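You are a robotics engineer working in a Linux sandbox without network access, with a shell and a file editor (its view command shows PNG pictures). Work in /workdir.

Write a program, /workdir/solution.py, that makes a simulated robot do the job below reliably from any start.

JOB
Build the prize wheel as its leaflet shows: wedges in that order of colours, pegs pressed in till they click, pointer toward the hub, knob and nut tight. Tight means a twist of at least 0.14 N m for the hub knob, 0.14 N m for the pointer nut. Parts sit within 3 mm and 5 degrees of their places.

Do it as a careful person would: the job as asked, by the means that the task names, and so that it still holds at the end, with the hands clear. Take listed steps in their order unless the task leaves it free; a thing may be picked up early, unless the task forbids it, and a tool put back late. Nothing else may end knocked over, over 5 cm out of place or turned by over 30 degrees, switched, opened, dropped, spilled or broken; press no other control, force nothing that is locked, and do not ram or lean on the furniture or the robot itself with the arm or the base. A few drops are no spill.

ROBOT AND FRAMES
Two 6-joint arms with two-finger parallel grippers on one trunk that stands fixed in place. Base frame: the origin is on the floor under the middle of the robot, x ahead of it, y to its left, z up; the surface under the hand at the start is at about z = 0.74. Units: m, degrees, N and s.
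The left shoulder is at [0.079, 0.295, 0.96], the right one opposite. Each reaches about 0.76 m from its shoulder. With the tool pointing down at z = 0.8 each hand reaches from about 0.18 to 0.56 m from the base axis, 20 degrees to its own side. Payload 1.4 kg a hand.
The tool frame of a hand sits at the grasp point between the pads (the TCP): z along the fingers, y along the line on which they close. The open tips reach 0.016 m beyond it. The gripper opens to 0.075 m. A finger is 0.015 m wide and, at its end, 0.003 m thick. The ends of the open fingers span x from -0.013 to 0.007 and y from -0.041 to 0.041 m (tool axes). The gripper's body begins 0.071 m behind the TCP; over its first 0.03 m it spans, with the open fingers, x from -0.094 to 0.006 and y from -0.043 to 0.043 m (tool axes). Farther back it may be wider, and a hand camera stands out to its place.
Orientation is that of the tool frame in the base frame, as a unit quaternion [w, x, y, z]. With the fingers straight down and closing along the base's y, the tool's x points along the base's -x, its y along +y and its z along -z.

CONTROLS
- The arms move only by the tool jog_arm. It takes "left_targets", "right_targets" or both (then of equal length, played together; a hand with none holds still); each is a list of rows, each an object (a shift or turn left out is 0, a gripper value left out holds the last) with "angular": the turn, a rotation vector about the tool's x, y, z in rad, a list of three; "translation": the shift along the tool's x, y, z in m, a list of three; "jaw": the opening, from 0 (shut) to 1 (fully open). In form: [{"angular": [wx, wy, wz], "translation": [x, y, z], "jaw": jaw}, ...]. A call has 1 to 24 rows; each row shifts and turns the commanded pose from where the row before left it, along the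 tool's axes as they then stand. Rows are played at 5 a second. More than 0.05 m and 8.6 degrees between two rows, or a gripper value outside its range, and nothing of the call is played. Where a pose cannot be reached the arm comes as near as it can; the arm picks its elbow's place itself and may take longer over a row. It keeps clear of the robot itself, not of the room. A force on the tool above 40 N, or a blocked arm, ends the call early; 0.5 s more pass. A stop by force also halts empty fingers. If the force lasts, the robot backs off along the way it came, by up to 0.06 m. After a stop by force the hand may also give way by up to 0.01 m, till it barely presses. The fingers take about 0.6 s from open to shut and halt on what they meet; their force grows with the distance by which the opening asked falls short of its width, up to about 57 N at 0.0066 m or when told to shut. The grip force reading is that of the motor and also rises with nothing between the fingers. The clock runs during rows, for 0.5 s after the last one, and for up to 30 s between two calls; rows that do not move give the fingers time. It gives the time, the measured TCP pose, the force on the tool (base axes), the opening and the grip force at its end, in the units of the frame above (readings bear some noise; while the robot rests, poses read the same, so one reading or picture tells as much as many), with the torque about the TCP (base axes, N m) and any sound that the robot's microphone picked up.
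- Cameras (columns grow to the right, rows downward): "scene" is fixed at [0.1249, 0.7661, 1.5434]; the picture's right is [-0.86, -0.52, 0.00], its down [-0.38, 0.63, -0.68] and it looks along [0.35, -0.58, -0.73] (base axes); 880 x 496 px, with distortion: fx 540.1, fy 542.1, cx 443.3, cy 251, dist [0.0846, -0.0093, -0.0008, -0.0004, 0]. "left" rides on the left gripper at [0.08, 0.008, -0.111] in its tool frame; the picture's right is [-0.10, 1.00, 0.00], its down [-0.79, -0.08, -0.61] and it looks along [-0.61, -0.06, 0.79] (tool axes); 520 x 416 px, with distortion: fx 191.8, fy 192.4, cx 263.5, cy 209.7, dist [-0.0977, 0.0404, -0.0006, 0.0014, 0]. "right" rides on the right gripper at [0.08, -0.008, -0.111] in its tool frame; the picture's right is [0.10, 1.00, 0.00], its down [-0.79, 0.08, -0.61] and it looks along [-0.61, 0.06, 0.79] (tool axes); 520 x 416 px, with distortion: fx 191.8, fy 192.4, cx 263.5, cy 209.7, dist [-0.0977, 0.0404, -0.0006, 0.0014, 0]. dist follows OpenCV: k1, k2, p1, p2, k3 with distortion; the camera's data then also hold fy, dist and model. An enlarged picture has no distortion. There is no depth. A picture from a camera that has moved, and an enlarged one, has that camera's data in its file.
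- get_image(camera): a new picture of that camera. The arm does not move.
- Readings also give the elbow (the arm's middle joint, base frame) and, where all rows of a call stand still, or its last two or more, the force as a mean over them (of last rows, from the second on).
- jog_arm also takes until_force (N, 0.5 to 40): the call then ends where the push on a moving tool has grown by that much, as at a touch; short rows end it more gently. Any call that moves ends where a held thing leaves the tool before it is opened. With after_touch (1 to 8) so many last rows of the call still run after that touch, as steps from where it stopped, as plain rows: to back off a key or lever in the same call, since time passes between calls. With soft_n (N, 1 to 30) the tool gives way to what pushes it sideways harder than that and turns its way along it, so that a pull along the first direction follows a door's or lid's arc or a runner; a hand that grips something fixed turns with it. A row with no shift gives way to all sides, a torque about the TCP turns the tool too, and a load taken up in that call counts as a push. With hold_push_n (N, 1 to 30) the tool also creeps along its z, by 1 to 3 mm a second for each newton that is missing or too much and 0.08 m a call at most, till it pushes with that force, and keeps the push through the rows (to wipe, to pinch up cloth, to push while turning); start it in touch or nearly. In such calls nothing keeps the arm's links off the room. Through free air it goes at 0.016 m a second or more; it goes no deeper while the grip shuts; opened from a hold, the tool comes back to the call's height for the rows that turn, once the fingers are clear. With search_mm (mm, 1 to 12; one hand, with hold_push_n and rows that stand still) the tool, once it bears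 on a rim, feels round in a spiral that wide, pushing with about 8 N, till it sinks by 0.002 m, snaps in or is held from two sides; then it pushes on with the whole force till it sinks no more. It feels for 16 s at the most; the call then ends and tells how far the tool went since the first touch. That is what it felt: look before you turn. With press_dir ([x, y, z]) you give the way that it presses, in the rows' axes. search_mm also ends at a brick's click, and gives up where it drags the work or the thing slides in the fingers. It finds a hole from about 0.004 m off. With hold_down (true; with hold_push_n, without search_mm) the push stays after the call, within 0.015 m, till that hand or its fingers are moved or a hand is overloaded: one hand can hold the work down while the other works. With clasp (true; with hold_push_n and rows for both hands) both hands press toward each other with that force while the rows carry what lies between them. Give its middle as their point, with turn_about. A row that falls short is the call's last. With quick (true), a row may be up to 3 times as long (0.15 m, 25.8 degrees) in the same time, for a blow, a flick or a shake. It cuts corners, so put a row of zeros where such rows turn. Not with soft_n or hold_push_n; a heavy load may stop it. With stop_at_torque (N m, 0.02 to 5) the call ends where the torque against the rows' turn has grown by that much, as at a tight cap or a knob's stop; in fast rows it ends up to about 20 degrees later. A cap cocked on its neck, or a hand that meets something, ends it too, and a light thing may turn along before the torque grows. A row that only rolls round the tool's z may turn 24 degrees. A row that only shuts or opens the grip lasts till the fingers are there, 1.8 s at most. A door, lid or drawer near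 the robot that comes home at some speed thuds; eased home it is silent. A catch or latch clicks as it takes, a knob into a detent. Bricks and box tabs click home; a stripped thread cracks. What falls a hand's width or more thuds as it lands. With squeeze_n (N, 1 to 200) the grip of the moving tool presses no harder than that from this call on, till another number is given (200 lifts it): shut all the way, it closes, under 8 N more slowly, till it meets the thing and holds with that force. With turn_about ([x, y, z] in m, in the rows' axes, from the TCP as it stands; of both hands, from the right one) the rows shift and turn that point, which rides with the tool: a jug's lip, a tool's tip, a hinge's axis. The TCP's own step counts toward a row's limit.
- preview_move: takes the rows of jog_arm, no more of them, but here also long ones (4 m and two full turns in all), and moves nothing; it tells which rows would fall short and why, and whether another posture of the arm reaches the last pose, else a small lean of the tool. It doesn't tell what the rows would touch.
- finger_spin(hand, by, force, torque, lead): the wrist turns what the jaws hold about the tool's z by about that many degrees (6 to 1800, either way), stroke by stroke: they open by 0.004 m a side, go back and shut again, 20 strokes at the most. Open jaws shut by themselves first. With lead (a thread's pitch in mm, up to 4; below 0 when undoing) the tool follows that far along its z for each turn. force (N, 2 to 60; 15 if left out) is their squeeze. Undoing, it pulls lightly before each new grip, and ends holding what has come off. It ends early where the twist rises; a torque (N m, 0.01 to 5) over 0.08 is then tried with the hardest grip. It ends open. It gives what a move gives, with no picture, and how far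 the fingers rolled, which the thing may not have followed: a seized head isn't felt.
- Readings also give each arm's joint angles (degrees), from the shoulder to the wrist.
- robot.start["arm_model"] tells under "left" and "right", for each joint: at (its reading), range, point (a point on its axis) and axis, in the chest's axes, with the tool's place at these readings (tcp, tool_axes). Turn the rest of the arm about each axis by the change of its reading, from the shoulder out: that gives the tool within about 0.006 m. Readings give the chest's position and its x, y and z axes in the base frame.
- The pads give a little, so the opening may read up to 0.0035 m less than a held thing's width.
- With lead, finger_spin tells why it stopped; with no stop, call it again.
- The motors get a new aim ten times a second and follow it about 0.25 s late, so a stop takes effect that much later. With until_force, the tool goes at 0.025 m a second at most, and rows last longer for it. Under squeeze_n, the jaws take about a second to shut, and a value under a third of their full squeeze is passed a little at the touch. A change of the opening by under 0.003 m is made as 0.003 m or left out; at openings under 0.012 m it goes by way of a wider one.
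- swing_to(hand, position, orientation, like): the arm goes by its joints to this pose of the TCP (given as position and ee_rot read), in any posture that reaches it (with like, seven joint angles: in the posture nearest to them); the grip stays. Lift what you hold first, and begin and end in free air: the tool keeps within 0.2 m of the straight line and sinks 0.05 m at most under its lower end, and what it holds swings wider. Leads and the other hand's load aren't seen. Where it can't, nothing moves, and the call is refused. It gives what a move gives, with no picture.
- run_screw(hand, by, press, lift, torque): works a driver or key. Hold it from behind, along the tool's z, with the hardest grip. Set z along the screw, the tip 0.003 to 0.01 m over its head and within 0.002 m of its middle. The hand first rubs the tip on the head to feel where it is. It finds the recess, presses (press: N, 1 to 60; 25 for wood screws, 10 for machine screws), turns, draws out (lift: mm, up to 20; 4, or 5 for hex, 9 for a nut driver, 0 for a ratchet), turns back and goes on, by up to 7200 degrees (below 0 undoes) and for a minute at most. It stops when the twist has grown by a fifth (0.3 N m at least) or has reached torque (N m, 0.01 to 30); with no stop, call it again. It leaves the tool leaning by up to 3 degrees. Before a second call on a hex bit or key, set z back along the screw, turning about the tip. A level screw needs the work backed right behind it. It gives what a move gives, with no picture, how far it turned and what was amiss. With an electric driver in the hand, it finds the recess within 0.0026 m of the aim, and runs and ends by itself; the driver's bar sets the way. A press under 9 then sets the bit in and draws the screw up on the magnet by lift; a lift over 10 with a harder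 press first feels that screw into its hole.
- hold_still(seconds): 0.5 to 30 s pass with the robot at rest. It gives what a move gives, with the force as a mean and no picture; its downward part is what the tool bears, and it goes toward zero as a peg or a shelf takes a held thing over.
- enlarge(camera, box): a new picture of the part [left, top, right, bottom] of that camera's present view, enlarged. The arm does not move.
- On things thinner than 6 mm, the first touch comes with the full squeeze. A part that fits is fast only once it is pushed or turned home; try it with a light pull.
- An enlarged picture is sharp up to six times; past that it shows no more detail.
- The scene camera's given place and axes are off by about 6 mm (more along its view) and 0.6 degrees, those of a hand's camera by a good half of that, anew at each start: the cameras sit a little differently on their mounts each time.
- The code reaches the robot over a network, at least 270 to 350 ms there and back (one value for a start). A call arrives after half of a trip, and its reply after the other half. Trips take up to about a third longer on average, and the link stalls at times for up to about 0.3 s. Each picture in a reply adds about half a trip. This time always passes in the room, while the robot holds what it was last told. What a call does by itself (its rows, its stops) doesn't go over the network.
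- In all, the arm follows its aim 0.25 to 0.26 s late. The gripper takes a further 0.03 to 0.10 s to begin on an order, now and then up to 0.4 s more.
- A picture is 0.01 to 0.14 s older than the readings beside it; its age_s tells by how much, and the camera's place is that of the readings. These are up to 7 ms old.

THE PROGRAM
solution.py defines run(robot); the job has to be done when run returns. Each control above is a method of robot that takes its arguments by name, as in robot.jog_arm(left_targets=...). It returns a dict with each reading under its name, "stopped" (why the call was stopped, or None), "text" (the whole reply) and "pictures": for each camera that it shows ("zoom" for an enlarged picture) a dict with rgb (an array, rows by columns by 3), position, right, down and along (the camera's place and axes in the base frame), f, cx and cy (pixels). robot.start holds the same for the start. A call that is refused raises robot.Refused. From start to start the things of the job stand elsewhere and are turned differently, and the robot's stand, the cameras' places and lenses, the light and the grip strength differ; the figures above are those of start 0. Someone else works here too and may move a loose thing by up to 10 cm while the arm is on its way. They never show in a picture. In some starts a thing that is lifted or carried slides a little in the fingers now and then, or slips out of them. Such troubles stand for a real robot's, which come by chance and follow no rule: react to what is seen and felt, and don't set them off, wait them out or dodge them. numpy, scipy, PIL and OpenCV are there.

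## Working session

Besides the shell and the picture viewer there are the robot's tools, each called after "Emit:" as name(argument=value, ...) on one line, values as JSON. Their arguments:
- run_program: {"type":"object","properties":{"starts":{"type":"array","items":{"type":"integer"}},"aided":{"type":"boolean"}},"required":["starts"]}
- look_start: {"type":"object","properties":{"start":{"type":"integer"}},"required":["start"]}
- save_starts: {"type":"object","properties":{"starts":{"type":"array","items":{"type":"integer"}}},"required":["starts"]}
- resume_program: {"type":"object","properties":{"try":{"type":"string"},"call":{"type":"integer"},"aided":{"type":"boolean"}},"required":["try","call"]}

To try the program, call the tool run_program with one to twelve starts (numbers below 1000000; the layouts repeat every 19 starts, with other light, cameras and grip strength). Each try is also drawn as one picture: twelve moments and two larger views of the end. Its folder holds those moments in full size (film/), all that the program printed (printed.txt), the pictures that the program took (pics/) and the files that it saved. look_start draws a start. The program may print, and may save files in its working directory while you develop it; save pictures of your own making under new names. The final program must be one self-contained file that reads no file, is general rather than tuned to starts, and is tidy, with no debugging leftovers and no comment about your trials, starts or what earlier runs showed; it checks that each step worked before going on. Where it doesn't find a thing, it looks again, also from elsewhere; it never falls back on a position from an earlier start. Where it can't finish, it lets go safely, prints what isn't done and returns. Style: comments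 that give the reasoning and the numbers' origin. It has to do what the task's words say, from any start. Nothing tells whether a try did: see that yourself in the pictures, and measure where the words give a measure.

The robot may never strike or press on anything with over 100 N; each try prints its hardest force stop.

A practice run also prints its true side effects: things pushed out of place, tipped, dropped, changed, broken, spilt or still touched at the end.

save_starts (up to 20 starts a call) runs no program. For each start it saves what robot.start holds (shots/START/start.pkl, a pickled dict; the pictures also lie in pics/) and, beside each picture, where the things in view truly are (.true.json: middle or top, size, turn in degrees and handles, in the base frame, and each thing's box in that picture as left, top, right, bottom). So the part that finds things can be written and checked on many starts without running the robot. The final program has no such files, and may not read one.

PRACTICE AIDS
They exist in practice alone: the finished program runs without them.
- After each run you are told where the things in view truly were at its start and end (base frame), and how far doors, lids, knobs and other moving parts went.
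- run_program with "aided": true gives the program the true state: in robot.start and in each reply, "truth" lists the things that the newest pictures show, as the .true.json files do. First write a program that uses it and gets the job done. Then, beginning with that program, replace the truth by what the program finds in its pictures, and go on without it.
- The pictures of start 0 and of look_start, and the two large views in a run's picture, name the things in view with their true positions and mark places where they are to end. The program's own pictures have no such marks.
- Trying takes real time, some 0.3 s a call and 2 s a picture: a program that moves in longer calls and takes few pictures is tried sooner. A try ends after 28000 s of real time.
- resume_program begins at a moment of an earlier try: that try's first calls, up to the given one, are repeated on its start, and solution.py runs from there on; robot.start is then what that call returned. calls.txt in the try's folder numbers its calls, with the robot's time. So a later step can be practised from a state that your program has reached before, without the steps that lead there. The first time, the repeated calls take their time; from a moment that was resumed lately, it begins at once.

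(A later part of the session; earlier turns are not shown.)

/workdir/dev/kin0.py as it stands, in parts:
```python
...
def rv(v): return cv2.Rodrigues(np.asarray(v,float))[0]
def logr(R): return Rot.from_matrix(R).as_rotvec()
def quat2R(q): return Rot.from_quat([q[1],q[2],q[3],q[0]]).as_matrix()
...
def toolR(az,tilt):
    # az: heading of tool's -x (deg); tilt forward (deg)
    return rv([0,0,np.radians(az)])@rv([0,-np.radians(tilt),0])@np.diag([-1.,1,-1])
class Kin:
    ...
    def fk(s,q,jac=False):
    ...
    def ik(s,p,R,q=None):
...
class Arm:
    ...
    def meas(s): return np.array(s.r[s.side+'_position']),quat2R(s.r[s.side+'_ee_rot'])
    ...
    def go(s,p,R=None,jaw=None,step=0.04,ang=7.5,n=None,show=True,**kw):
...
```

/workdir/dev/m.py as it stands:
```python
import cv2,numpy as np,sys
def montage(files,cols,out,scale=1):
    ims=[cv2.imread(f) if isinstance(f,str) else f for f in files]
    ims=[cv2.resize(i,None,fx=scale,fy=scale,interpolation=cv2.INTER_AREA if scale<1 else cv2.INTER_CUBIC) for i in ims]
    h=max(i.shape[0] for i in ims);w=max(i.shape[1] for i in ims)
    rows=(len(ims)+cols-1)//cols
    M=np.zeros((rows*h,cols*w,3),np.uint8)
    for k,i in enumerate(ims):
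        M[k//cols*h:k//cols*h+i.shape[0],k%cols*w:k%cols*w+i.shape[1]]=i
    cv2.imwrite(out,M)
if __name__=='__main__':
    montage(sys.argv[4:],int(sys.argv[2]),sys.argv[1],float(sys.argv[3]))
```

View /workdir/dev/a.png

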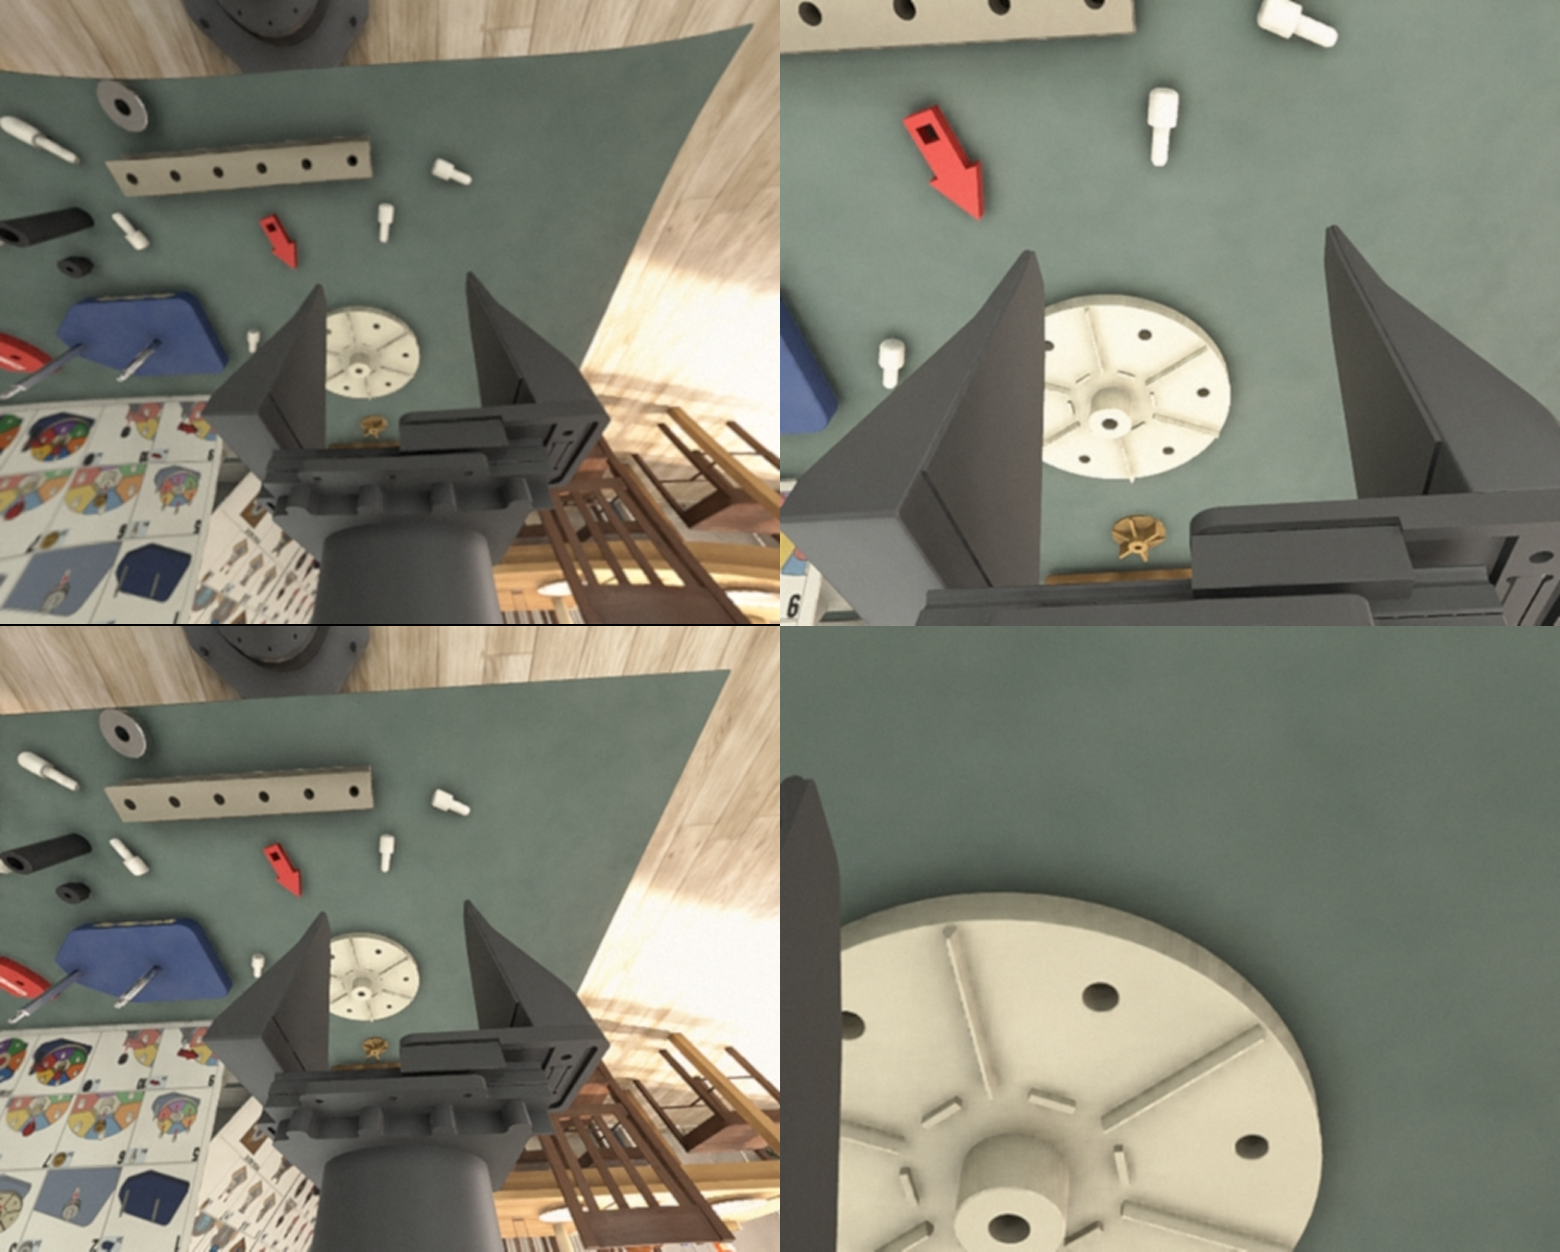

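```bash
cd /workdir; cat dev/kin0.py > solution.py; cat >> solution.py <<'E'
import pickle
def run(robot):
    rng=np.random.default_rng(int(robot.start['left_position'][0]*1e4))
    A={s:Arm(robot,s) for s in('left','right')}; log=[]
    for s,sg in(('left',1),('right',-1)):
        A[s].go([0.25,0.42*sg,0.97],toolR(0,0),show=False)
    for s,sg in(('left',1),('right',-1)):
        a=A[s];K=Kin(robot.start,s);n=0
        def shot(tag):
            a.r=robot.hold_still(seconds=0.5)
            z=robot.get_image(camera=s)['pictures'][s]
            log.append(dict(side=s,tag=tag,r={k:v for k,v in a.r.items() if k!='pictures'},pic=z,cmd=(a.p,a.R)))
        while n<45:
            p=np.array([rng.uniform(0.3,0.55),sg*rng.uniform(-0.08,0.35),rng.uniform(0.88,0.98)])
            b=np.degrees(np.arctan2(p[1]-0.3*sg,p[0]-0.06))
            tilt=rng.uniform(-15,55) if n%3 else 0
            az=b+rng.uniform(-100,100)*(1 if tilt<20 else 0.4)
            R=toolR(az,tilt)
            if n==0: p=np.array([0.4,0.2*sg,0.95]);R=toolR(-20*sg,10)
            q=K.ik(p,R,np.radians([0,30,90,45,90,0]))
            if q is None or (np.minimum(q-K.lim[:,0],K.lim[:,1]-q)<0.12).any() or q[2]<0.45: continue
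            if abs(logr(a.R.T@R)[2])>1.7: continue
            a.go(p,R,show=False);shot('big');n+=1
            if n in(1,20):
                for d in ([1,0,0],[0,1,0],[0,0,1]):
                    for k in (1,1,1,-1,-1,-1):
                        a.go(a.p+np.array(d)*k*0.004,show=False);shot('small')
        a.go([0.25,0.42*sg,0.97],toolR(0,0),show=False)
    pickle.dump((robot.start,log),open('cal.pkl','wb'))
E
```

```text
(no output)
```

Emit:
run_program(starts=[1,5])

```text
start 1: the program ran to its end; ended at 593 s after 490 calls; force stops 0; side effects: none; picture: runs/005_start1/film.png
truly, at the start (base frame, m): wheel stand middle [0.54, -0.081, 0.79], turned -90.0 degrees; thrust bearing middle [0.303, 0.042, 0.746], turned 5.0 degrees; wheel disc middle [0.596, 0.203, 0.756], turned 154.0 degrees; prize wedge middle [0.563, -0.271, 0.746], turned 106.0 degrees; prize wedge middle [0.349, -0.373, 0.746], turned 12.0 degrees; prize wedge middle [0.439, -0.36, 0.746], turned 18.0 degrees; prize wedge middle [0.34, -0.266, 0.746], turned -167.0 degrees; prize wedge middle [0.536, -0.399, 0.746], turned -113.0 degrees; prize wedge middle [0.429, -0.255, 0.746], turned -175.0 degrees; hub collar middle [0.355, -0.189, 0.745], turned 147.0 degrees; pointer post middle [0.388, -0.066, 0.77], turned 37.0 degrees; pointer middle [0.429, 0.139, 0.745], turned -164.0 degrees; wheel peg middle [0.327, -0.04, 0.747], turned 144.0 degrees; wheel peg middle [0.557, 0.063, 0.747], turned 164.0 degrees; wheel peg middle [0.414, 0.249, 0.747], turned 85.0 degrees; wheel peg middle [0.4, -0.167, 0.747], turned 159.0 degrees
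truly, at the end (base frame, m): wheel stand middle [0.54, -0.081, 0.79], turned -90.0 degrees; thrust bearing middle [0.303, 0.042, 0.746], turned 5.0 degrees; wheel disc middle [0.596, 0.203, 0.756], turned 154.0 degrees; prize wedge middle [0.563, -0.271, 0.746], turned 106.0 degrees; prize wedge middle [0.349, -0.373, 0.746], turned 12.0 degrees; prize wedge middle [0.439, -0.36, 0.746], turned 18.0 degrees; prize wedge middle [0.34, -0.266, 0.746], turned -167.0 degrees; prize wedge middle [0.536, -0.399, 0.746], turned -113.0 degrees; prize wedge middle [0.429, -0.255, 0.746], turned -175.0 degrees; hub collar middle [0.355, -0.189, 0.745], turned 147.0 degrees; pointer post middle [0.388, -0.066, 0.77], turned 37.0 degrees; pointer middle [0.429, 0.139, 0.745], turned -164.0 degrees; wheel peg middle [0.327, -0.04, 0.747], turned 144.0 degrees; wheel peg middle [0.557, 0.063, 0.747], turned 164.0 degrees; wheel peg middle [0.414, 0.249, 0.747], turned 85.0 degrees; wheel peg middle [0.4, -0.167, 0.747], turned 159.0 degrees

start 5: the program ran to its end; ended at 617 s after 490 calls; force stops 0; side effects: none; picture: runs/005_start5/film.png
truly, at the start (base frame, m): wheel stand middle [0.64, -0.081, 0.79], turned -90.0 degrees; thrust bearing middle [0.531, 0.0, 0.746], turned -94.0 degrees; wheel disc middle [0.658, 0.14, 0.756], turned 106.0 degrees; prize wedge middle [0.682, -0.263, 0.746], turned -69.0 degrees; prize wedge middle [0.47, -0.378, 0.746], turned 171.0 degrees; prize wedge middle [0.604, -0.372, 0.746], turned -173.0 degrees; prize wedge middle [0.411, -0.273, 0.746], turned 34.0 degrees; prize wedge middle [0.689, -0.364, 0.746], turned 86.0 degrees; prize wedge middle [0.582, -0.244, 0.746], turned 178.0 degrees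; hub collar middle [0.513, -0.131, 0.745], turned 37.0 degrees; pointer post middle [0.561, 0.327, 0.77], turned -81.0 degrees; pointer middle [0.496, 0.291, 0.745], turned 76.0 degrees; wheel peg middle [0.44, 0.328, 0.747], turned 126.0 degrees; wheel peg middle [0.48, -0.012, 0.747], turned 172.0 degrees; wheel peg middle [0.516, 0.095, 0.747], turned 40.0 degrees; wheel peg middle [0.539, -0.057, 0.747], turned -180.0 degrees
truly, at the end (base frame, m): wheel stand middle [0.64, -0.081, 0.79], turned -90.0 degrees; thrust bearing middle [0.531, 0.0, 0.746], turned -94.0 degrees; wheel disc middle [0.658, 0.14, 0.756], turned 106.0 degrees; prize wedge middle [0.682, -0.263, 0.746], turned -69.0 degrees; prize wedge middle [0.47, -0.378, 0.746], turned 171.0 degrees; prize wedge middle [0.604, -0.372, 0.746], turned -173.0 degrees; prize wedge middle [0.411, -0.273, 0.746], turned 34.0 degrees; prize wedge middle [0.689, -0.364, 0.746], turned 86.0 degrees; prize wedge middle [0.582, -0.244, 0.746], turned 178.0 degrees; hub collar middle [0.513, -0.131, 0.745], turned 37.0 degrees; pointer post middle [0.561, 0.327, 0.77], turned -81.0 degrees; pointer middle [0.496, 0.291, 0.745], turned 76.0 degrees; wheel peg middle [0.44, 0.328, 0.747], turned 126.0 degrees; wheel peg middle [0.48, -0.012, 0.747], turned 172.0 degrees; wheel peg middle [0.516, 0.095, 0.747], turned 40.0 degrees; wheel peg middle [0.539, -0.057, 0.747], turned -180.0 degrees
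```

```bash
cd /workdir; ls runs/*; 
```

```text
runs/002_start1:
pics

runs/003_start1:
calls.txt
film
film.png
pics
printed.txt
solution.py

runs/004_start1:
calls.txt
film
film.png
pics
printed.txt
solution.py

runs/005_start1:
cal.pkl
calls.txt
film
film.png
pics
printed.txt
solution.py

runs/005_start5:
cal.pkl
calls.txt
film
film.png
pics
printed.txt
solution.py
```

```bash
cd /workdir
cat > dev/sfm.py <<'E'
import sys;sys.path.insert(0,'dev')
from kin0 import *
import pickle
from scipy.optimize import least_squares
from scipy.sparse import lil_matrix
run=sys.argv[1]
start,log=pickle.load(open(run+'/cal.pkl','rb'))
sift=cv2.SIFT_create(2500,contrastThreshold=0.015)
masks={}
for s in('left','right'):
    S=np.array([cv2.cvtColor(l['pic']['rgb'],cv2.COLOR_RGB2GRAY) for l in log if l['side']==s and l['tag']=='big']).astype(float)
    m=(S.std(0)<22).astype(np.uint8); m=cv2.dilate(cv2.morphologyEx(m,cv2.MORPH_OPEN,np.ones((5,5))),np.ones((11,11)))
    masks[s]=(1-m)*255
cv2.imwrite('dev/mask.png',np.hstack([masks['left'],masks['right']]))
F=[]
for l in log:
    p=l['pic'];g=cv2.cvtColor(p['rgb'],cv2.COLOR_RGB2GRAY)
    k,d=sift.detectAndCompute(g,masks[l['side']])
    uv=np.array([x.pt for x in k])-0.25
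    K=np.array([[p['f'],0,p['cx']],[0,p['fy'],p['cy']],[0,0,1]])
    n=cv2.undistortPointsIter(uv[:,None],K,np.array(p['dist']),None,None,(3,50,1e-9))[:,0]
    d=np.sqrt(d/d.sum(1,keepdims=True))
    R=Rot.from_matrix(np.array([p['right'],p['down'],p['along']]).T).as_matrix()
    F.append(dict(uv=uv,n=n,d=d,R=R,c=np.array(p['position'])))
N=len(F);print(N,np.mean([len(f['n']) for f in F]))
par={}
def find(a):
    while par.setdefault(a,a)!=a: par[a]=par[par[a]];a=par[a]
    return a
for i in range(N):
    sc=np.array([np.linalg.norm(F[i]['c']-F[j]['c'])*6+np.linalg.norm(logr(F[i]['R'].T@F[j]['R']))*0.5+(0 if log[j]['tag']=='big' else 9) for j in range(N)])
    for j in np.argsort(sc)[:14]:
        if j==i: continue
        D=F[i]['d']@F[j]['d'].T
        b=D.argmax(1);s=np.partition(D,-2,axis=1)[:,-2:]
        ok=(np.sqrt(2-2*s[:,1]+1e-6)<0.78*np.sqrt(2-2*s[:,0]+1e-6))&(D.argmax(0)[b]==np.arange(len(b)))
        a=np.where(ok)[0];b=b[ok]
        if len(a)<20: continue
        E,m=cv2.findEssentialMat(F[i]['n'][a],F[j]['n'][b],np.eye(3),cv2.RANSAC,0.999,1.0/190)
        if m is None or m.sum()<20: continue
        for x,y in zip(a[m[:,0]>0],b[m[:,0]>0]): par[find((i,x))]=find((j,y))
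tr={}
for a in list(par): tr.setdefault(find(a),[]).append(a)
tracks=[t for t in tr.values() if len({a for a,b in t})==len(t) and sum(log[a]['tag']=='big' for a,b in t)>=3]
print('tracks',len(tracks),np.mean([len(t) for t in tracks]))
pickle.dump(([{k:f[k] for k in('uv','n','R','c')} for f in F],tracks),open(run+'/tracks.pkl','wb'))
E
time python3 dev/sfm.py runs/005_start1;  python3 dev/sfm.py runs/005_start5; python3 dev/m.py dev/a.png 4 0.8 $(ls runs/005_start1/pics/*_left.png | sed -n '22,29p')
```

```text
162 1175.6172839506173
tracks 4148 8.981436837029895
162 1430.0617283950617
tracks 5195 9.897786333012512
real	0m58.007s
user	1m47.198s
sys	0m1.967s
```

View /workdir/dev/a.png

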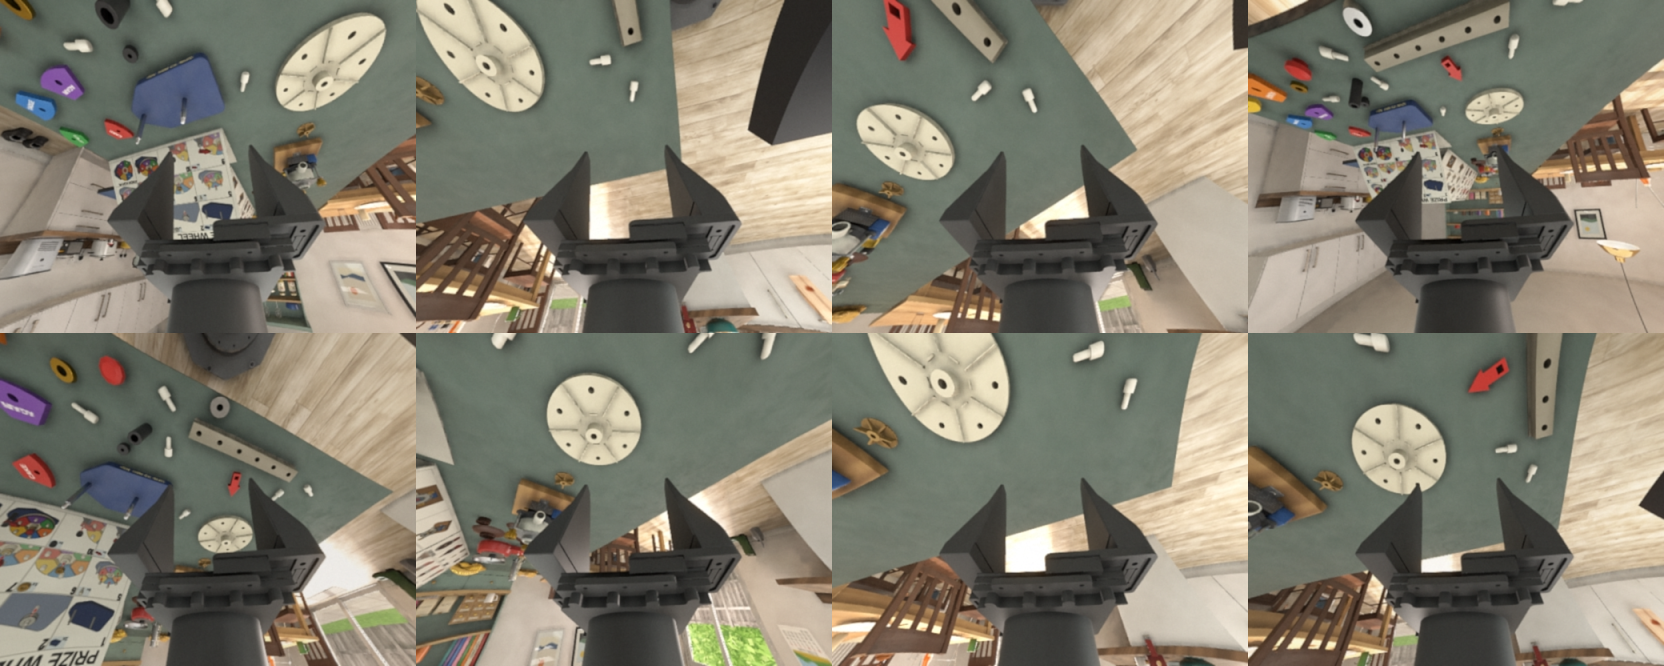

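```bash
cd /workdir; cat > dev/ba.py <<'E'
import sys;sys.path.insert(0,'dev')
from kin0 import *
import pickle, scipy.sparse as sp
def skew(v):
    S=np.zeros(v.shape[:-1]+(3,3));S[...,0,1]=-v[...,2];S[...,0,2]=v[...,1];S[...,1,0]=v[...,2];S[...,1,2]=-v[...,0];S[...,2,0]=-v[...,1];S[...,2,1]=v[...,0];return S
run=sys.argv[1]
start,log=pickle.load(open(run+'/cal.pkl','rb'))
F,tracks=pickle.load(open(run+'/tracks.pkl','rb'))
N=len(F);R0=np.array([f['R'] for f in F]);c0=np.array([f['c'] for f in F]);R=R0.copy();c=c0.copy()
ci=np.array([a for t in tracks for a,b in t]);pi=np.array([k for k,t in enumerate(tracks) for _ in t]);n=np.array([F[a]['n'][b] for t in tracks for a,b in t])
side=np.array([l['side']=='right' for l in log]).astype(int)
M=len(tracks)
def bear(intr):
    r2=(n**2).sum(1,keepdims=True);I=intr[side[ci]]
    m=n*(1+I[:,[0]]+I[:,[3]]*r2+I[:,[4]]*r2**2*0.3)+I[:,1:3]
    return m,r2
b=np.c_[n,np.ones(len(n))];b/=np.linalg.norm(b,axis=1)[:,None]
dw=np.einsum('nij,nj->ni',R[ci],b)
# inverse depth about anchor
anc=np.zeros((M,3));X=np.zeros((M,3));
P=np.eye(3)-dw[:,:,None]*dw[:,None,:]
first=np.unique(pi,return_index=True)[1];anc=c0[ci[first]]
best=np.full(M,1e9);rho=np.zeros(M);u=dw[first].copy()
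for r_ in np.linspace(0.1,7,60):
    v=u[pi]+r_*(anc[pi]-c[ci]);v/=np.linalg.norm(v,axis=1)[:,None]
    e=np.bincount(pi,np.minimum(np.linalg.norm(v-dw,axis=1),0.3));k=e<best;best[k]=e[k];rho[k]=r_
intr=np.zeros((2,5))
for it in range(60):
    t1=np.cross(u,[0.3,0.5,0.81]);t1/=np.linalg.norm(t1,axis=1)[:,None];t2=np.cross(u,t1)
    v=u[pi]+rho[pi,None]*(anc[pi]-c[ci]);Rt=R[ci].transpose(0,2,1);x=np.einsum('nij,nj->ni',Rt,v);x[:,2]=np.maximum(x[:,2],0.05)
    m,r2=bear(intr);pr=x[:,:2]/x[:,2:];e=(pr-m)*190
    D=np.zeros((len(x),2,3));D[:,0,0]=D[:,1,1]=1;D[:,:,2]=-pr;D*=190/x[:,2,None,None]
    DR=D@Rt
    Jc=np.concatenate([DR@skew(v),-DR*rho[pi,None,None]],2)
    Jp=DR@np.stack([t1[pi],t2[pi],anc[pi]-c[ci]],2)
    Ji=-190*np.stack([n,np.tile([1.,0],(len(n),1)),np.tile([0,1.],(len(n),1)),n*r2,n*r2**2*0.3],2)
    en=np.linalg.norm(e,axis=1);s=max(0.5,10*0.8**it);w=1/(1+(en/s)**2)/max(0.3,s*0.6);w=w**0.5/max(0.3,s*0.6)**0.5
    Jc=np.concatenate([Jc,Ji*(it>25)],2)*w[:,None,None];Jp*=w[:,None,None];ew=(e*w[:,None]).ravel()
    rows=np.arange(2*len(x)).reshape(-1,2,1)
    cols=np.concatenate([ci[:,None]*6+np.arange(6),6*N+side[ci][:,None]*5+np.arange(5)],1)[:,None,:]
    A=sp.csr_matrix((Jc.ravel(),(np.broadcast_to(rows,Jc.shape).ravel(),np.broadcast_to(cols,Jc.shape).ravel())),shape=(2*len(x),6*N+10))
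    B=sp.csr_matrix((Jp.ravel(),(np.broadcast_to(rows,Jp.shape).ravel(),np.broadcast_to((pi[:,None]*3+np.arange(3))[:,None,:],Jp.shape).ravel())),shape=(2*len(x),3*M))
    V=np.zeros((M,3,3));np.add.at(V,pi,Jp.transpose(0,2,1)@Jp);V+=np.diag([1,1,1.0])+V*np.eye(3)*1e-4
    Vi=sp.bsr_matrix((np.linalg.inv(V),np.arange(M),np.arange(M+1)))
    W=A.T@B;pw=np.r_[np.tile([1/0.06**2]*3+[1/0.012**2]*3,N),[100.]*10]
    d0=np.r_[np.c_[logr(R@R0.transpose(0,2,1)),c-c0].ravel(),intr.ravel()]
    H=(A.T@A-W@Vi@W.T).toarray()+np.diag(pw);gb=B.T@ew;g=A.T@ew-W@(Vi@gb)+pw*d0
    dc=-np.linalg.solve(H,g);dp=-(Vi@(gb+W.T@dc)).reshape(-1,3)
    intr+=dc[6*N:].reshape(2,5);dc=dc[:6*N].reshape(-1,6)
    R=Rot.from_rotvec(dc[:,:3]).as_matrix()@R;c+=dc[:,3:];u+=dp[:,[0]]*t1+dp[:,[1]]*t2;u/=np.linalg.norm(u,axis=1)[:,None];rho=np.clip(rho+np.clip(dp[:,2],-1,1),0.0,10)
    if it%10==9:print(it,np.median(en),(en<1).mean(),np.abs(dc).max())
print(np.round(intr,4))
cnt=np.bincount(ci,en<1,N)
pickle.dump((R,c,cnt,anc+u/np.maximum(rho,1e-3)[:,None],np.bincount(pi,en<1)),open(run+'/ba.pkl','wb'))
np.set_printoptions(suppress=True,linewidth=200)
for i in list(range(0,30))+list(range(81,86))+list(range(100,112)):
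    l=log[i];s=l['side'];Rt=quat2R(l['r'][s+'_ee_rot']);p=np.array(l['r'][s+'_position']);dR=R[i]@R0[i].T
    print(i,l['tag'],int(cnt[i]),'rot',np.round(np.degrees(logr(dR)),2),'tool',np.round(np.degrees(Rt.T@logr(dR)),2),'tcp',np.round((c[i]+dR@(p-c0[i])-p)*1e3,1),l['r'][s+'_joint angles'])
E
time python3 dev/ba.py runs/005_start1; python3 dev/ba.py runs/005_start5 | head -14
```

```text
9 0.3286285663544105 0.8671587706348142 0.0003409726106752673
19 0.2679556367283396 0.8617366796403167 3.8793522293102945e-05
29 0.2638409713237203 0.8623003623674674 0.000247445636785837
39 0.26295824362664916 0.8628372030599919 2.3045700303447353e-05
49 0.26293503991447126 0.8631861495101328 1.4710949220762603e-05
59 0.2629368071345756 0.8631593074755066 9.799694290655118e-06
[[-0.0018  0.0023  0.0017 -0.0022  0.0015]
 [-0.0012  0.0025  0.0024 -0.0012  0.0004]]
0 big 235 rot [0.08 0.39 1.96] tool [-0.27  0.37 -1.94] tcp [ 1.8  3.6 -0.5] [16.3, 18.1, 0.0, 88.8, 63.2, 88.9, -3.9]
1 small 176 rot [0.08 0.39 1.9 ] tool [-0.27  0.38 -1.88] tcp [ 2.   3.2 -0.5] [16.3, 19.2, 0.0, 87.8, 63.2, 88.9, -3.9]
2 small 169 rot [0.08 0.41 1.81] tool [-0.26  0.4  -1.8 ] tcp [ 1.4  2.5 -0.3] [16.1, 19.9, 0.0, 86.8, 63.2, 88.9, -4.0]
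3 small 178 rot [0.05 0.4  1.76] tool [-0.23  0.38 -1.75] tcp [ 1.2  1.5 -0.2] [16.1, 20.8, 0.0, 85.7, 63.3, 88.9, -4.0]
4 small 167 rot [0.1  0.41 1.81] tool [-0.28  0.41 -1.8 ] tcp [ 1.4  2.5 -0.4] [16.1, 20.7, 0.0, 85.8, 63.3, 88.9, -4.0]
5 small 180 rot [0.14 0.45 1.9 ] tool [-0.28  0.46 -1.89] tcp [ 1.9  3.1 -0.7] [16.3, 20.5, 0.0, 87.0, 63.3, 88.9, -3.9]
6 small 178 rot [0.14 0.43 1.95] tool [-0.29  0.44 -1.93] tcp [ 1.8  3.4 -0.7] [16.3, 19.7, 0.0, 88.0, 63.3, 88.9, -3.9]
7 small 176 rot [0.15 0.44 1.76] tool [-0.27  0.45 -1.74] tcp [ 1.5  1.8 -0.8] [16.1, 19.3, 0.0, 88.5, 63.2, 88.9, -4.0]
8 small 192 rot [0.13 0.42 1.75] tool [-0.26  0.42 -1.73] tcp [ 1.6  1.3 -0.9] [15.4, 19.0, 0.0, 88.9, 63.1, 88.9, -4.4]
9 small 174 rot [0.12 0.45 1.77] tool [-0.24  0.45 -1.75] tcp [ 1.7  1.4 -0.9] [14.9, 18.8, 0.0, 89.3, 63.1, 88.9, -4.9]
10 small 166 rot [0.15 0.46 2.01] tool [-0.3   0.47 -1.99] tcp [ 2.2  3.3 -0.7] [15.2, 18.8, 0.0, 89.3, 63.1, 88.9, -4.8]
11 small 186 rot [0.14 0.42 2.  ] tool [-0.3   0.42 -1.98] tcp [ 2.   3.4 -0.5] [15.7, 18.8, 0.0, 89.3, 63.1, 88.9, -4.5]
12 small 178 rot [0.14 0.41 1.99] tool [-0.3   0.42 -1.97] tcp [ 1.8  3.7 -0.8] [16.4, 18.8, 0.0, 89.2, 63.1, 89.0, -3.8]
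13 small 189 rot [0.11 0.37 1.98] tool [-0.31  0.37 -1.96] tcp [ 1.9  3.6 -0.7] [16.4, 18.8, 0.0, 88.4, 63.3, 89.0, -3.8]
14 small 179 rot [0.11 0.39 1.99] tool [-0.31  0.39 -1.97] tcp [ 1.7  3.7 -0.7] [16.4, 18.8, 0.0, 87.6, 64.1, 89.0, -3.8]
15 small 188 rot [0.1  0.39 1.97] tool [-0.29  0.39 -1.95] tcp [ 1.7  3.8 -0.8] [16.4, 18.8, 0.0, 86.6, 65.0, 89.0, -3.8]
16 small 179 rot [0.11 0.4  1.95] tool [-0.3   0.4  -1.93] tcp [ 1.6  3.8 -0.5] [16.4, 18.8, 0.0, 86.6, 64.9, 89.0, -3.8]
17 small 203 rot [0.1  0.42 1.97] tool [-0.28  0.42 -1.96] tcp [ 1.7  3.6 -0.7] [16.4, 18.8, 0.0, 87.3, 64.2, 89.0, -3.8]
18 small 186 rot [0.14 0.42 1.97] tool [-0.31  0.43 -1.94] tcp [ 1.9  3.5 -0.1] [16.4, 18.8, 0.0, 88.3, 63.2, 89.0, -3.8]
19 big 161 rot [0.17 1.64 1.6 ] tool [ 0.17  1.09 -2.02] tcp [-2.5  0.5  0.7] [14.6, 37.4, 0.0, 57.6, 58.3, 69.4, -36.1]
20 big 167 rot [0.14 0.33 1.72] tool [-0.78  0.34 -1.53] tcp [-0.5  6.1 -0.4] [35.6, 41.9, 0.0, 52.7, 60.2, 97.3, 16.1]
21 big 144 rot [-0.73 -0.1   1.67] tool [ 0.23  0.69 -1.67] tcp [ 6.  -0.7 -2.6] [-11.5, 16.2, 0.0, 90.8, 72.6, 90.5, 66.1]
22 big 75 rot [-0.78  0.06  1.7 ] tool [ 0.47  0.62 -1.71] tcp [ 7.1 -2.7 -1.1] [-12.3, 19.4, 0.0, 102.6, 57.5, 90.2, 35.8]
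23 big 188 rot [-0.86  0.54  1.44] tool [-0.26  0.29 -1.72] tcp [ 1.9  6.7 -6.7] [31.1, -23.8, 0.0, 134.3, 27.8, 100.6, 12.3]
24 big 332 rot [ 1.07 -0.71  1.84] tool [-0.66 -1.14 -1.82] tcp [ 3.7  6.7 -0.9] [35.8, 31.2, 0.0, 76.4, 71.6, 90.3, 62.7]
25 big 72 rot [-0.72 -0.3   1.7 ] tool [ 0.18  0.21 -1.85] tcp [ 2.5 -1.3  1.3] [9.8, 46.0, 0.0, 52.3, 69.2, 103.1, 49.0]
26 big 129 rot [-0.67  0.02  1.69] tool [ 0.14  0.61 -1.71] tcp [ 6.2 -3.7  1.9] [-7.9, 46.3, 0.0, 57.7, 73.8, 91.6, 61.8]
27 big 156 rot [ 0.06 -0.16  1.8 ] tool [ 0.14 -0.05 -1.8 ] tcp [5.  1.4 1.4] [6.4, 44.1, 0.0, 61.6, 75.6, 90.4, 82.6]
28 big 153 rot [ 0.7  -0.33  1.96] tool [-1.29 -0.28 -1.64] tcp [ 1.6  8.  -0.1] [44.9, 59.2, 0.0, 36.5, 70.0, 99.9, 36.8]
29 big 183 rot [0.66 0.05 1.83] tool [-0.98  0.26 -1.67] tcp [ 1.8  4.7 -0.1] [30.6, 31.6, 0.0, 81.5, 55.6, 93.6, 13.4]
81 big 276 rot [ 0.63  0.13 -0.66] tool [-0.51 -0.1   0.76] tcp [-2.1 -0.1  2.6] [16.6, 17.9, 0.0, 89.5, 62.8, 89.1, -3.6]
82 small 239 rot [ 0.62  0.13 -0.54] tool [-0.52 -0.09  0.64] tcp [-2.6  0.7  2.4] [16.4, 19.0, 0.0, 88.2, 62.8, 89.1, -3.6]
83 small 218 rot [ 0.61  0.12 -0.47] tool [-0.53 -0.1   0.57] tcp [-2.7  1.3  2.5] [16.3, 19.6, 0.0, 87.4, 62.7, 89.1, -3.6]
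84 small 215 rot [ 0.62  0.14 -0.44] tool [-0.54 -0.08  0.54] tcp [-2.7  1.1  2.9] [16.2, 20.5, 0.0, 86.3, 62.9, 89.1, -3.6]
85 small 229 rot [ 0.61  0.14 -0.49] tool [-0.52 -0.07  0.6 ] tcp [-2.5  0.7  2.5] [16.3, 20.4, 0.0, 86.3, 62.9, 89.1, -3.6]
100 big 178 rot [-1.14 -0.08 -0.27] tool [ 0.68  0.95 -0.14] tcp [ 4.4 -4.1 -4.9] [40.9, 2.8, 0.0, 127.5, 16.4, 78.8, -16.1]
101 big 249 rot [-1.81  0.02  0.28] tool [ 0.84  0.53 -1.54] tcp [ 1.5 -3.9 -6.7] [47.3, -11.5, 0.0, 134.6, 9.1, 114.0, 20.0]
102 big 181 rot [ 0.48 -0.11 -0.71] tool [-0.37  0.33  0.71] tcp [-4.3  0.4  2.9] [17.8, 28.0, 0.0, 71.7, 80.0, 90.3, 72.8]
103 big 130 rot [ 0.92 -0.43 -0.78] tool [-0.82  0.77  0.61] tcp [-4.2  1.5  3.6] [8.2, 22.0, 0.0, 87.4, 73.1, 77.8, 81.4]
104 big 307 rot [0.39 0.27 0.31] tool [-0.44  0.35 -0.04] tcp [-5.6  0.2  0.7] [11.7, 11.0, 0.0, 106.4, 27.0, 105.0, 20.1]
105 big 242 rot [ 1.53 -0.66 -0.72] tool [-1.49 -0.75  0.73] tcp [-2.4  5.5  3.6] [-3.5, 17.6, 0.0, 96.4, 65.7, 90.0, -6.9]
106 big 300 rot [ 0.11 -0.28 -0.24] tool [ 0.29 -0.24  0.  ] tcp [-1.3 -1.3  1.7] [8.0, 4.2, 0.0, 123.3, 9.6, 53.0, -33.3]
107 big 329 rot [-0.25  0.44  0.22] tool [ 0.09  0.34 -0.43] tcp [-4.1 -3.4  0. ] [20.8, 9.0, 0.0, 113.7, 16.9, 117.7, 29.0]
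108 big 254 rot [ 1.58 -0.78 -0.72] tool [-1.67 -0.56  0.73] tcp [-2.6  6.1  2.4] [-5.3, 8.1, 0.0, 108.0, 63.8, 90.5, 2.3]
109 big 300 rot [-0.9   0.29  0.26] tool [ 0.35  0.52 -0.76] tcp [-0.  -6.3 -1.1] [29.6, 18.5, 0.0, 106.0, 8.2, 100.4, 10.3]
110 big 377 rot [-0.12 -0.07  0.12] tool [-0.01  0.04 -0.18] tcp [-2.8 -0.8  0.8] [11.6, 10.7, 0.0, 111.4, 12.8, 62.1, -24.4]
111 big 41 rot [-0.01  0.41 -1.2 ] tool [-0.37 -0.15  1.2 ] tcp [ 1.9 -1.7  1.7] [32.4, 49.1, 0.0, 53.1, 77.3, 89.5, -82.4]
9 0.3373162423825125 0.8633967988486746 0.00017270197959128855
19 0.2852435159395526 0.861276959878644 2.2868281389067925e-05
29 0.27858130826367095 0.8632023182092222 0.00023206067839619217
39 0.2779278838547336 0.8628911491860985 2.020231468295668e-05
49 0.2776216304694379 0.8627939088663723 1.582276440697847e-05
59 0.2775662014897327 0.8627355646745366 1.1625666733732648e-05
[[-0.0011  0.0027  0.0031 -0.0012  0.0001]
 [-0.0013  0.0029  0.0028 -0.0011  0.0002]]
0 big 323 rot [ 0.37 -0.08  0.59] tool [-0.47  0.05 -0.52] tcp [1.1 2.  0.6] [16.1, 17.9, 0.0, 89.7, 62.8, 89.0, -3.9]
1 small 243 rot [ 0.38 -0.08  0.57] tool [-0.47  0.06 -0.5 ] tcp [1.2 1.5 0.1] [16.1, 18.9, 0.0, 88.5, 62.9, 89.0, -3.9]
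2 small 244 rot [ 0.34 -0.07  0.52] tool [-0.43  0.05 -0.45] tcp [0.9 1.2 0.4] [16.0, 19.7, 0.0, 87.1, 62.9, 89.0, -3.9]
3 small 217 rot [ 0.35 -0.07  0.41] tool [-0.42  0.06 -0.34] tcp [0.7 0.6 0.1] [15.9, 20.6, 0.0, 86.0, 63.1, 89.0, -4.0]
4 small 239 rot [ 0.35 -0.04  0.53] tool [-0.43  0.08 -0.46] tcp [ 1.1  1.3 -0.1] [16.0, 20.6, 0.0, 86.1, 63.2, 89.0, -3.9]
5 small 221 rot [ 0.38 -0.01  0.59] tool [-0.45  0.12 -0.53] tcp [1.1 1.7 0.4] [16.1, 20.3, 0.0, 87.3, 63.1, 89.0, -3.9]
real	0m11.019s
user	0m11.020s
sys	0m0.180s
```

```bash
cd /workdir; cat > dev/fit.py <<'E'
import sys;sys.path.insert(0,'dev')
from kin0 import *
import pickle
np.set_printoptions(suppress=True,linewidth=220,precision=2)
def chain(K,q):
    R=np.eye(3);t=np.zeros(3);A=[];P=[];Rs=[]
    for i in range(6):
        A.append(R@K.ax[i]);P.append(R@K.pt[i]+t)
        Ri=rv(K.ax[i]*(q[i]-K.q0[i])); t=R@(K.pt[i]-Ri@K.pt[i])+t; R=R@Ri;Rs.append(R)
    return np.array(A),np.array(P),R@K.p0+t,R@K.R0,Rs
for run in sys.argv[1:]:
  start,log=pickle.load(open(run+'/cal.pkl','rb'))
  F,tracks=pickle.load(open(run+'/tracks.pkl','rb'));R,c,cnt,X,_=pickle.load(open(run+'/ba.pkl','rb'))
  for s in('left','right'):
    K=Kin(start,s);rows=[];qp=None;sg=np.zeros(6)
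    for i,l in enumerate(log):
        if l['side']!=s: continue
        q=np.radians(np.array(l['r'][s+'_joint angles'])[[0,1,3,4,5,6]]);pm=np.array(l['r'][s+'_position']);Rm=quat2R(l['r'][s+'_ee_rot'])
        if qp is not None: sg=np.clip(sg+(q-qp)/np.radians(0.12),-1,1)
        qc=K.ik(*l['cmd'],q)
        first=qp is None;qp=q
        if cnt[i]<40 or l['tag']!='big' or first: continue
        A,P,p,Rt,Rs=chain(K,q);cam=F[i]['c']
        y=np.r_[logr(R[i]@F[i]['R'].T)*0.2,c[i]-cam]*1e3
        tw=lambda a,pt:np.r_[a*0.2,np.cross(a,cam-pt)]*1e3
        J=np.array([tw(A[j],P[j]) for j in range(6)]).T*np.radians(1)
        coms=[(1,(P[1]+P[2])/2,1.4),(2,(P[2]+P[3])/2,1.0),(3,P[4],0.45),(4,P[5],0.4),(5,P[5]+Rt[:,2]*0.03,0.7)]
        tau=np.array([sum(m*np.dot(A[j],np.cross(x-P[j],[0,0,-9.8])) for k,x,m in coms if k>=j) for j in range(6)])
        B=dict(off=J,back=J*sg,grav=(J*tau)[:,1:5],gsign=(J*np.tanh(tau/0.1))[:,1:5],gain=J*(q-np.radians([20,20,90,50,90,0])),
          ecc=np.c_[J*np.sin(q),J*np.cos(q)],ecc2=np.c_[J*np.sin(2*q),J*np.cos(2*q)],
          mount=np.array([tw(Rt[:,k],cam)*np.radians(1) for k in range(3)]+[np.r_[0,0,0,Rt[:,k]] for k in range(3)]).T,
          base=np.array([tw(np.eye(3)[k],P[0])*np.radians(1) for k in range(3)]+[np.r_[0,0,0,np.eye(3)[k]] for k in range(3)]+[np.r_[0,0,0,cam-P[0]]*10]).T,
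          link=np.array([np.r_[0,0,0,Rs[j][:,k]] for j in range(5) for k in range(3)]).T,
          axes=np.array([tw(Rs[j][:,k],P[j+1])*np.radians(1) for j in range(5) for k in range(3)]).T,
          dev=J*np.degrees(qc-q))
        rows.append((y,B,np.r_[(pm-p)*1e3,np.degrees(logr(Rm@Rt.T))],i))
    print(run,s,len(rows),'fk err',np.array([r[2] for r in rows]).std(0),np.array([r[2] for r in rows]).mean(0))
    Y=np.concatenate([r[0] for r in rows])
    for keys in (['base','mount','off'],['base','mount','off','back'],['base','mount','off','back','grav'],['base','mount','off','back','grav','gain'],['base','mount','off','back','grav','gsign'],['base','mount','off','back','grav','ecc'],['base','mount','off','back','grav','link','axes'],['base','mount','off','back','grav','dev'],['base','mount','off','back','grav','gain','ecc','ecc2','gsign','link','axes']):
        A=np.vstack([np.hstack([r[1][k] for k in keys]) for r in rows])
        x=np.linalg.solve(A.T@A+np.eye(A.shape[1])*0.02,A.T@Y);res=(Y-A@x).reshape(-1,6)
        print('  ',keys[3:],'deg',np.degrees(res[:,:3].std(0)/200),'mm',res[:,3:].std(0))
        if keys[-1]=='gain':
            o=0
            for k in keys: n=rows[0][1][k].shape[1];print('        ',k,x[o:o+n]);o+=n
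E
python3 dev/fit.py runs/005_start1 runs/005_start5
```

```text
runs/005_start1 left 44 fk err [0.21 0.21 0.26 0.05 0.06 0.07] [-0.12 -0.04 -0.31  0.02  0.01  0.  ]
   [] deg [0.15 0.22 0.16] mm [0.51 0.63 0.67]
   ['back'] deg [0.12 0.17 0.07] mm [0.39 0.37 0.64]
   ['back', 'grav'] deg [0.06 0.06 0.07] mm [0.4  0.31 0.55]
   ['back', 'grav', 'gain'] deg [0.06 0.06 0.07] mm [0.39 0.31 0.53]
         base [ -0.59  -2.44  -0.5   14.82   5.26 -10.56  -0.61]
         mount [ 0.12  0.2  -0.93 -0.23 -0.9  -1.47]
         off [0.5  0.94 0.49 1.23 0.53 1.92]
         back [-0.13 -0.03 -0.01 -0.05 -0.05 -0.03]
         grav [-0.03 -0.    0.48  1.58]
         gain [-0.01  0.29 -0.26 -0.11  0.11 -0.04]
   ['back', 'grav', 'gsign'] deg [0.07 0.06 0.07] mm [0.39 0.3  0.54]
   ['back', 'grav', 'ecc'] deg [0.07 0.06 0.07] mm [0.39 0.31 0.52]
   ['back', 'grav', 'link', 'axes'] deg [0.06 0.06 0.06] mm [0.34 0.31 0.51]
   ['back', 'grav', 'dev'] deg [0.05 0.07 0.07] mm [0.39 0.31 0.5 ]
   ['back', 'grav', 'gain', 'ecc', 'ecc2', 'gsign', 'link', 'axes'] deg [0.06 0.05 0.06] mm [0.31 0.29 0.45]
runs/005_start1 right 44 fk err [0.22 0.23 0.23 0.06 0.06 0.06] [-0.03 -0.03 -0.14  0.   -0.02 -0.01]
   [] deg [0.15 0.2  0.22] mm [0.42 0.73 0.41]
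   ['back'] deg [0.11 0.17 0.11] mm [0.43 0.45 0.39]
   ['back', 'grav'] deg [0.05 0.04 0.09] mm [0.28 0.4  0.34]
   ['back', 'grav', 'gain'] deg [0.05 0.05 0.07] mm [0.26 0.41 0.34]
         base [-0.45 -2.63 -0.73  5.43  8.35 -7.56 -0.64]
         mount [-0.08 -0.09  0.6  -0.86 -0.78 -1.25]
         off [-0.73  0.58 -0.05  0.89 -1.8  -1.14]
         back [-0.12 -0.03  0.   -0.02 -0.06 -0.04]
         grav [0.01 0.1  0.69 0.44]
         gain [-0.19  0.2   0.03  0.38 -0.38 -0.02]
   ['back', 'grav', 'gsign'] deg [0.05 0.04 0.08] mm [0.29 0.4  0.34]
   ['back', 'grav', 'ecc'] deg [0.05 0.04 0.06] mm [0.27 0.39 0.33]
   ['back', 'grav', 'link', 'axes'] deg [0.06 0.04 0.09] mm [0.27 0.37 0.33]
   ['back', 'grav', 'dev'] deg [0.05 0.04 0.08] mm [0.29 0.37 0.3 ]
   ['back', 'grav', 'gain', 'ecc', 'ecc2', 'gsign', 'link', 'axes'] deg [0.05 0.04 0.06] mm [0.24 0.35 0.31]
runs/005_start5 left 44 fk err [0.23 0.25 0.3  0.04 0.05 0.06] [-0.04 -0.1   0.05  0.   -0.01  0.01]
   [] deg [0.14 0.18 0.18] mm [0.49 0.58 0.44]
   ['back'] deg [0.12 0.14 0.07] mm [0.4  0.32 0.44]
   ['back', 'grav'] deg [0.05 0.05 0.06] mm [0.36 0.3  0.35]
   ['back', 'grav', 'gain'] deg [0.05 0.05 0.04] mm [0.35 0.29 0.35]
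         base [-0.03  0.27 -0.42 -1.75  4.26  3.15  0.62]
         mount [-0.07 -0.19 -0.69  1.77  0.14  0.22]
         off [ 0.42  0.08 -0.44 -0.38  0.66  0.51]
         back [-0.14 -0.03 -0.01 -0.01 -0.02 -0.04]
         grav [ 0.07 -0.01  0.29  1.01]
         gain [-0.1  -0.43 -0.21 -0.19 -0.21 -0.04]
   ['back', 'grav', 'gsign'] deg [0.05 0.04 0.06] mm [0.34 0.3  0.34]
   ['back', 'grav', 'ecc'] deg [0.05 0.05 0.05] mm [0.33 0.28 0.34]
   ['back', 'grav', 'link', 'axes'] deg [0.04 0.05 0.05] mm [0.34 0.29 0.33]
   ['back', 'grav', 'dev'] deg [0.04 0.05 0.06] mm [0.34 0.26 0.33]
   ['back', 'grav', 'gain', 'ecc', 'ecc2', 'gsign', 'link', 'axes'] deg [0.04 0.04 0.04] mm [0.27 0.26 0.3 ]
runs/005_start5 right 44 fk err [0.22 0.24 0.27 0.05 0.07 0.06] [-0.03 -0.07 -0.01  0.    0.01  0.  ]
   [] deg [0.14 0.17 0.16] mm [0.49 0.69 0.36]
   ['back'] deg [0.11 0.14 0.06] mm [0.33 0.38 0.33]
   ['back', 'grav'] deg [0.04 0.05 0.04] mm [0.33 0.31 0.25]
   ['back', 'grav', 'gain'] deg [0.04 0.05 0.04] mm [0.32 0.3  0.25]
         base [ 0.07 -0.17 -0.12 -6.95  1.37  3.42  0.46]
         mount [-0.53  0.03  0.37 -2.19 -0.82  1.45]
         off [-0.12  0.41 -0.   -1.16  1.05 -0.61]
         back [-0.14 -0.01 -0.   -0.01 -0.03 -0.03]
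         grav [0.05 0.01 0.42 1.27]
         gain [-0.07 -0.18 -0.04  0.04 -0.09 -0.04]
   ['back', 'grav', 'gsign'] deg [0.04 0.04 0.04] mm [0.33 0.3  0.23]
   ['back', 'grav', 'ecc'] deg [0.04 0.05 0.04] mm [0.31 0.28 0.26]
   ['back', 'grav', 'link', 'axes'] deg [0.04 0.05 0.04] mm [0.31 0.28 0.24]
   ['back', 'grav', 'dev'] deg [0.04 0.05 0.04] mm [0.32 0.3  0.24]
   ['back', 'grav', 'gain', 'ecc', 'ecc2', 'gsign', 'link', 'axes'] deg [0.04 0.03 0.04] mm [0.27 0.23 0.21]
```

```bash
cd /workdir
cat dev/kin0.py > solution.py; cat >> solution.py <<'E'
import pickle
def run(robot):
    log=[]
    for s,sg in(('left',1),('right',-1)):
        a=Arm(robot,s);K=Kin(robot.start,s)
        a.go([0.25,0.42*sg,0.97],toolR(0,0),show=False)
    for s,sg,p,R in(('left',1,[0.42,0.2,0.86],toolR(-20,10)),('right',-1,[0.5,-0.2,0.86],toolR(20,35))):
        a=Arm(robot,s);a.p=np.array([0.25,0.42*sg,0.97]);a.R=toolR(0,0);K=Kin(robot.start,s)
        a.go(p,R,show=False)
        q0=K.ik(a.p,a.R,np.radians([0,30,90,45,90,0]))
        def step(dq,tag,n=None):
            p,R=K.fk(q0+np.radians(dq));a.go(p,R,show=False,n=n);rec(dq,tag)
        def rec(dq,tag):
            qm=K.ik(*a.meas(),q0);log.append((s,tag,np.array(dq),np.degrees(qm-q0),a.r['t'],a.r[s+'_contact_force'],a.r[s+'_moment'],a.r[s+'_joint angles'],np.degrees(q0)))
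        dq=np.zeros(6);rec(dq,'0')
        for i in range(3): a.r=robot.hold_still(seconds=2);rec(dq,'wait')
        sgn=np.array([1,1,1,-1,1,1.])
        for d,n in((1,8),(-1,16),(1,16),(-1,8)):
            for i in range(n): dq=dq+d*0.15*sgn;step(dq,'s')
            for i in range(2): a.r=robot.hold_still(seconds=2);rec(dq,'wait')
        rng=np.random.default_rng(0)
        for i in range(25):
            dq=rng.uniform(-1.5,1.5,6);step(dq,'r',n=3)
        a.go([0.25,0.42*sg,0.97],toolR(0,0),show=False)
    pickle.dump(log,open('fr.pkl','wb'))
E
```

```text
(no output)
```

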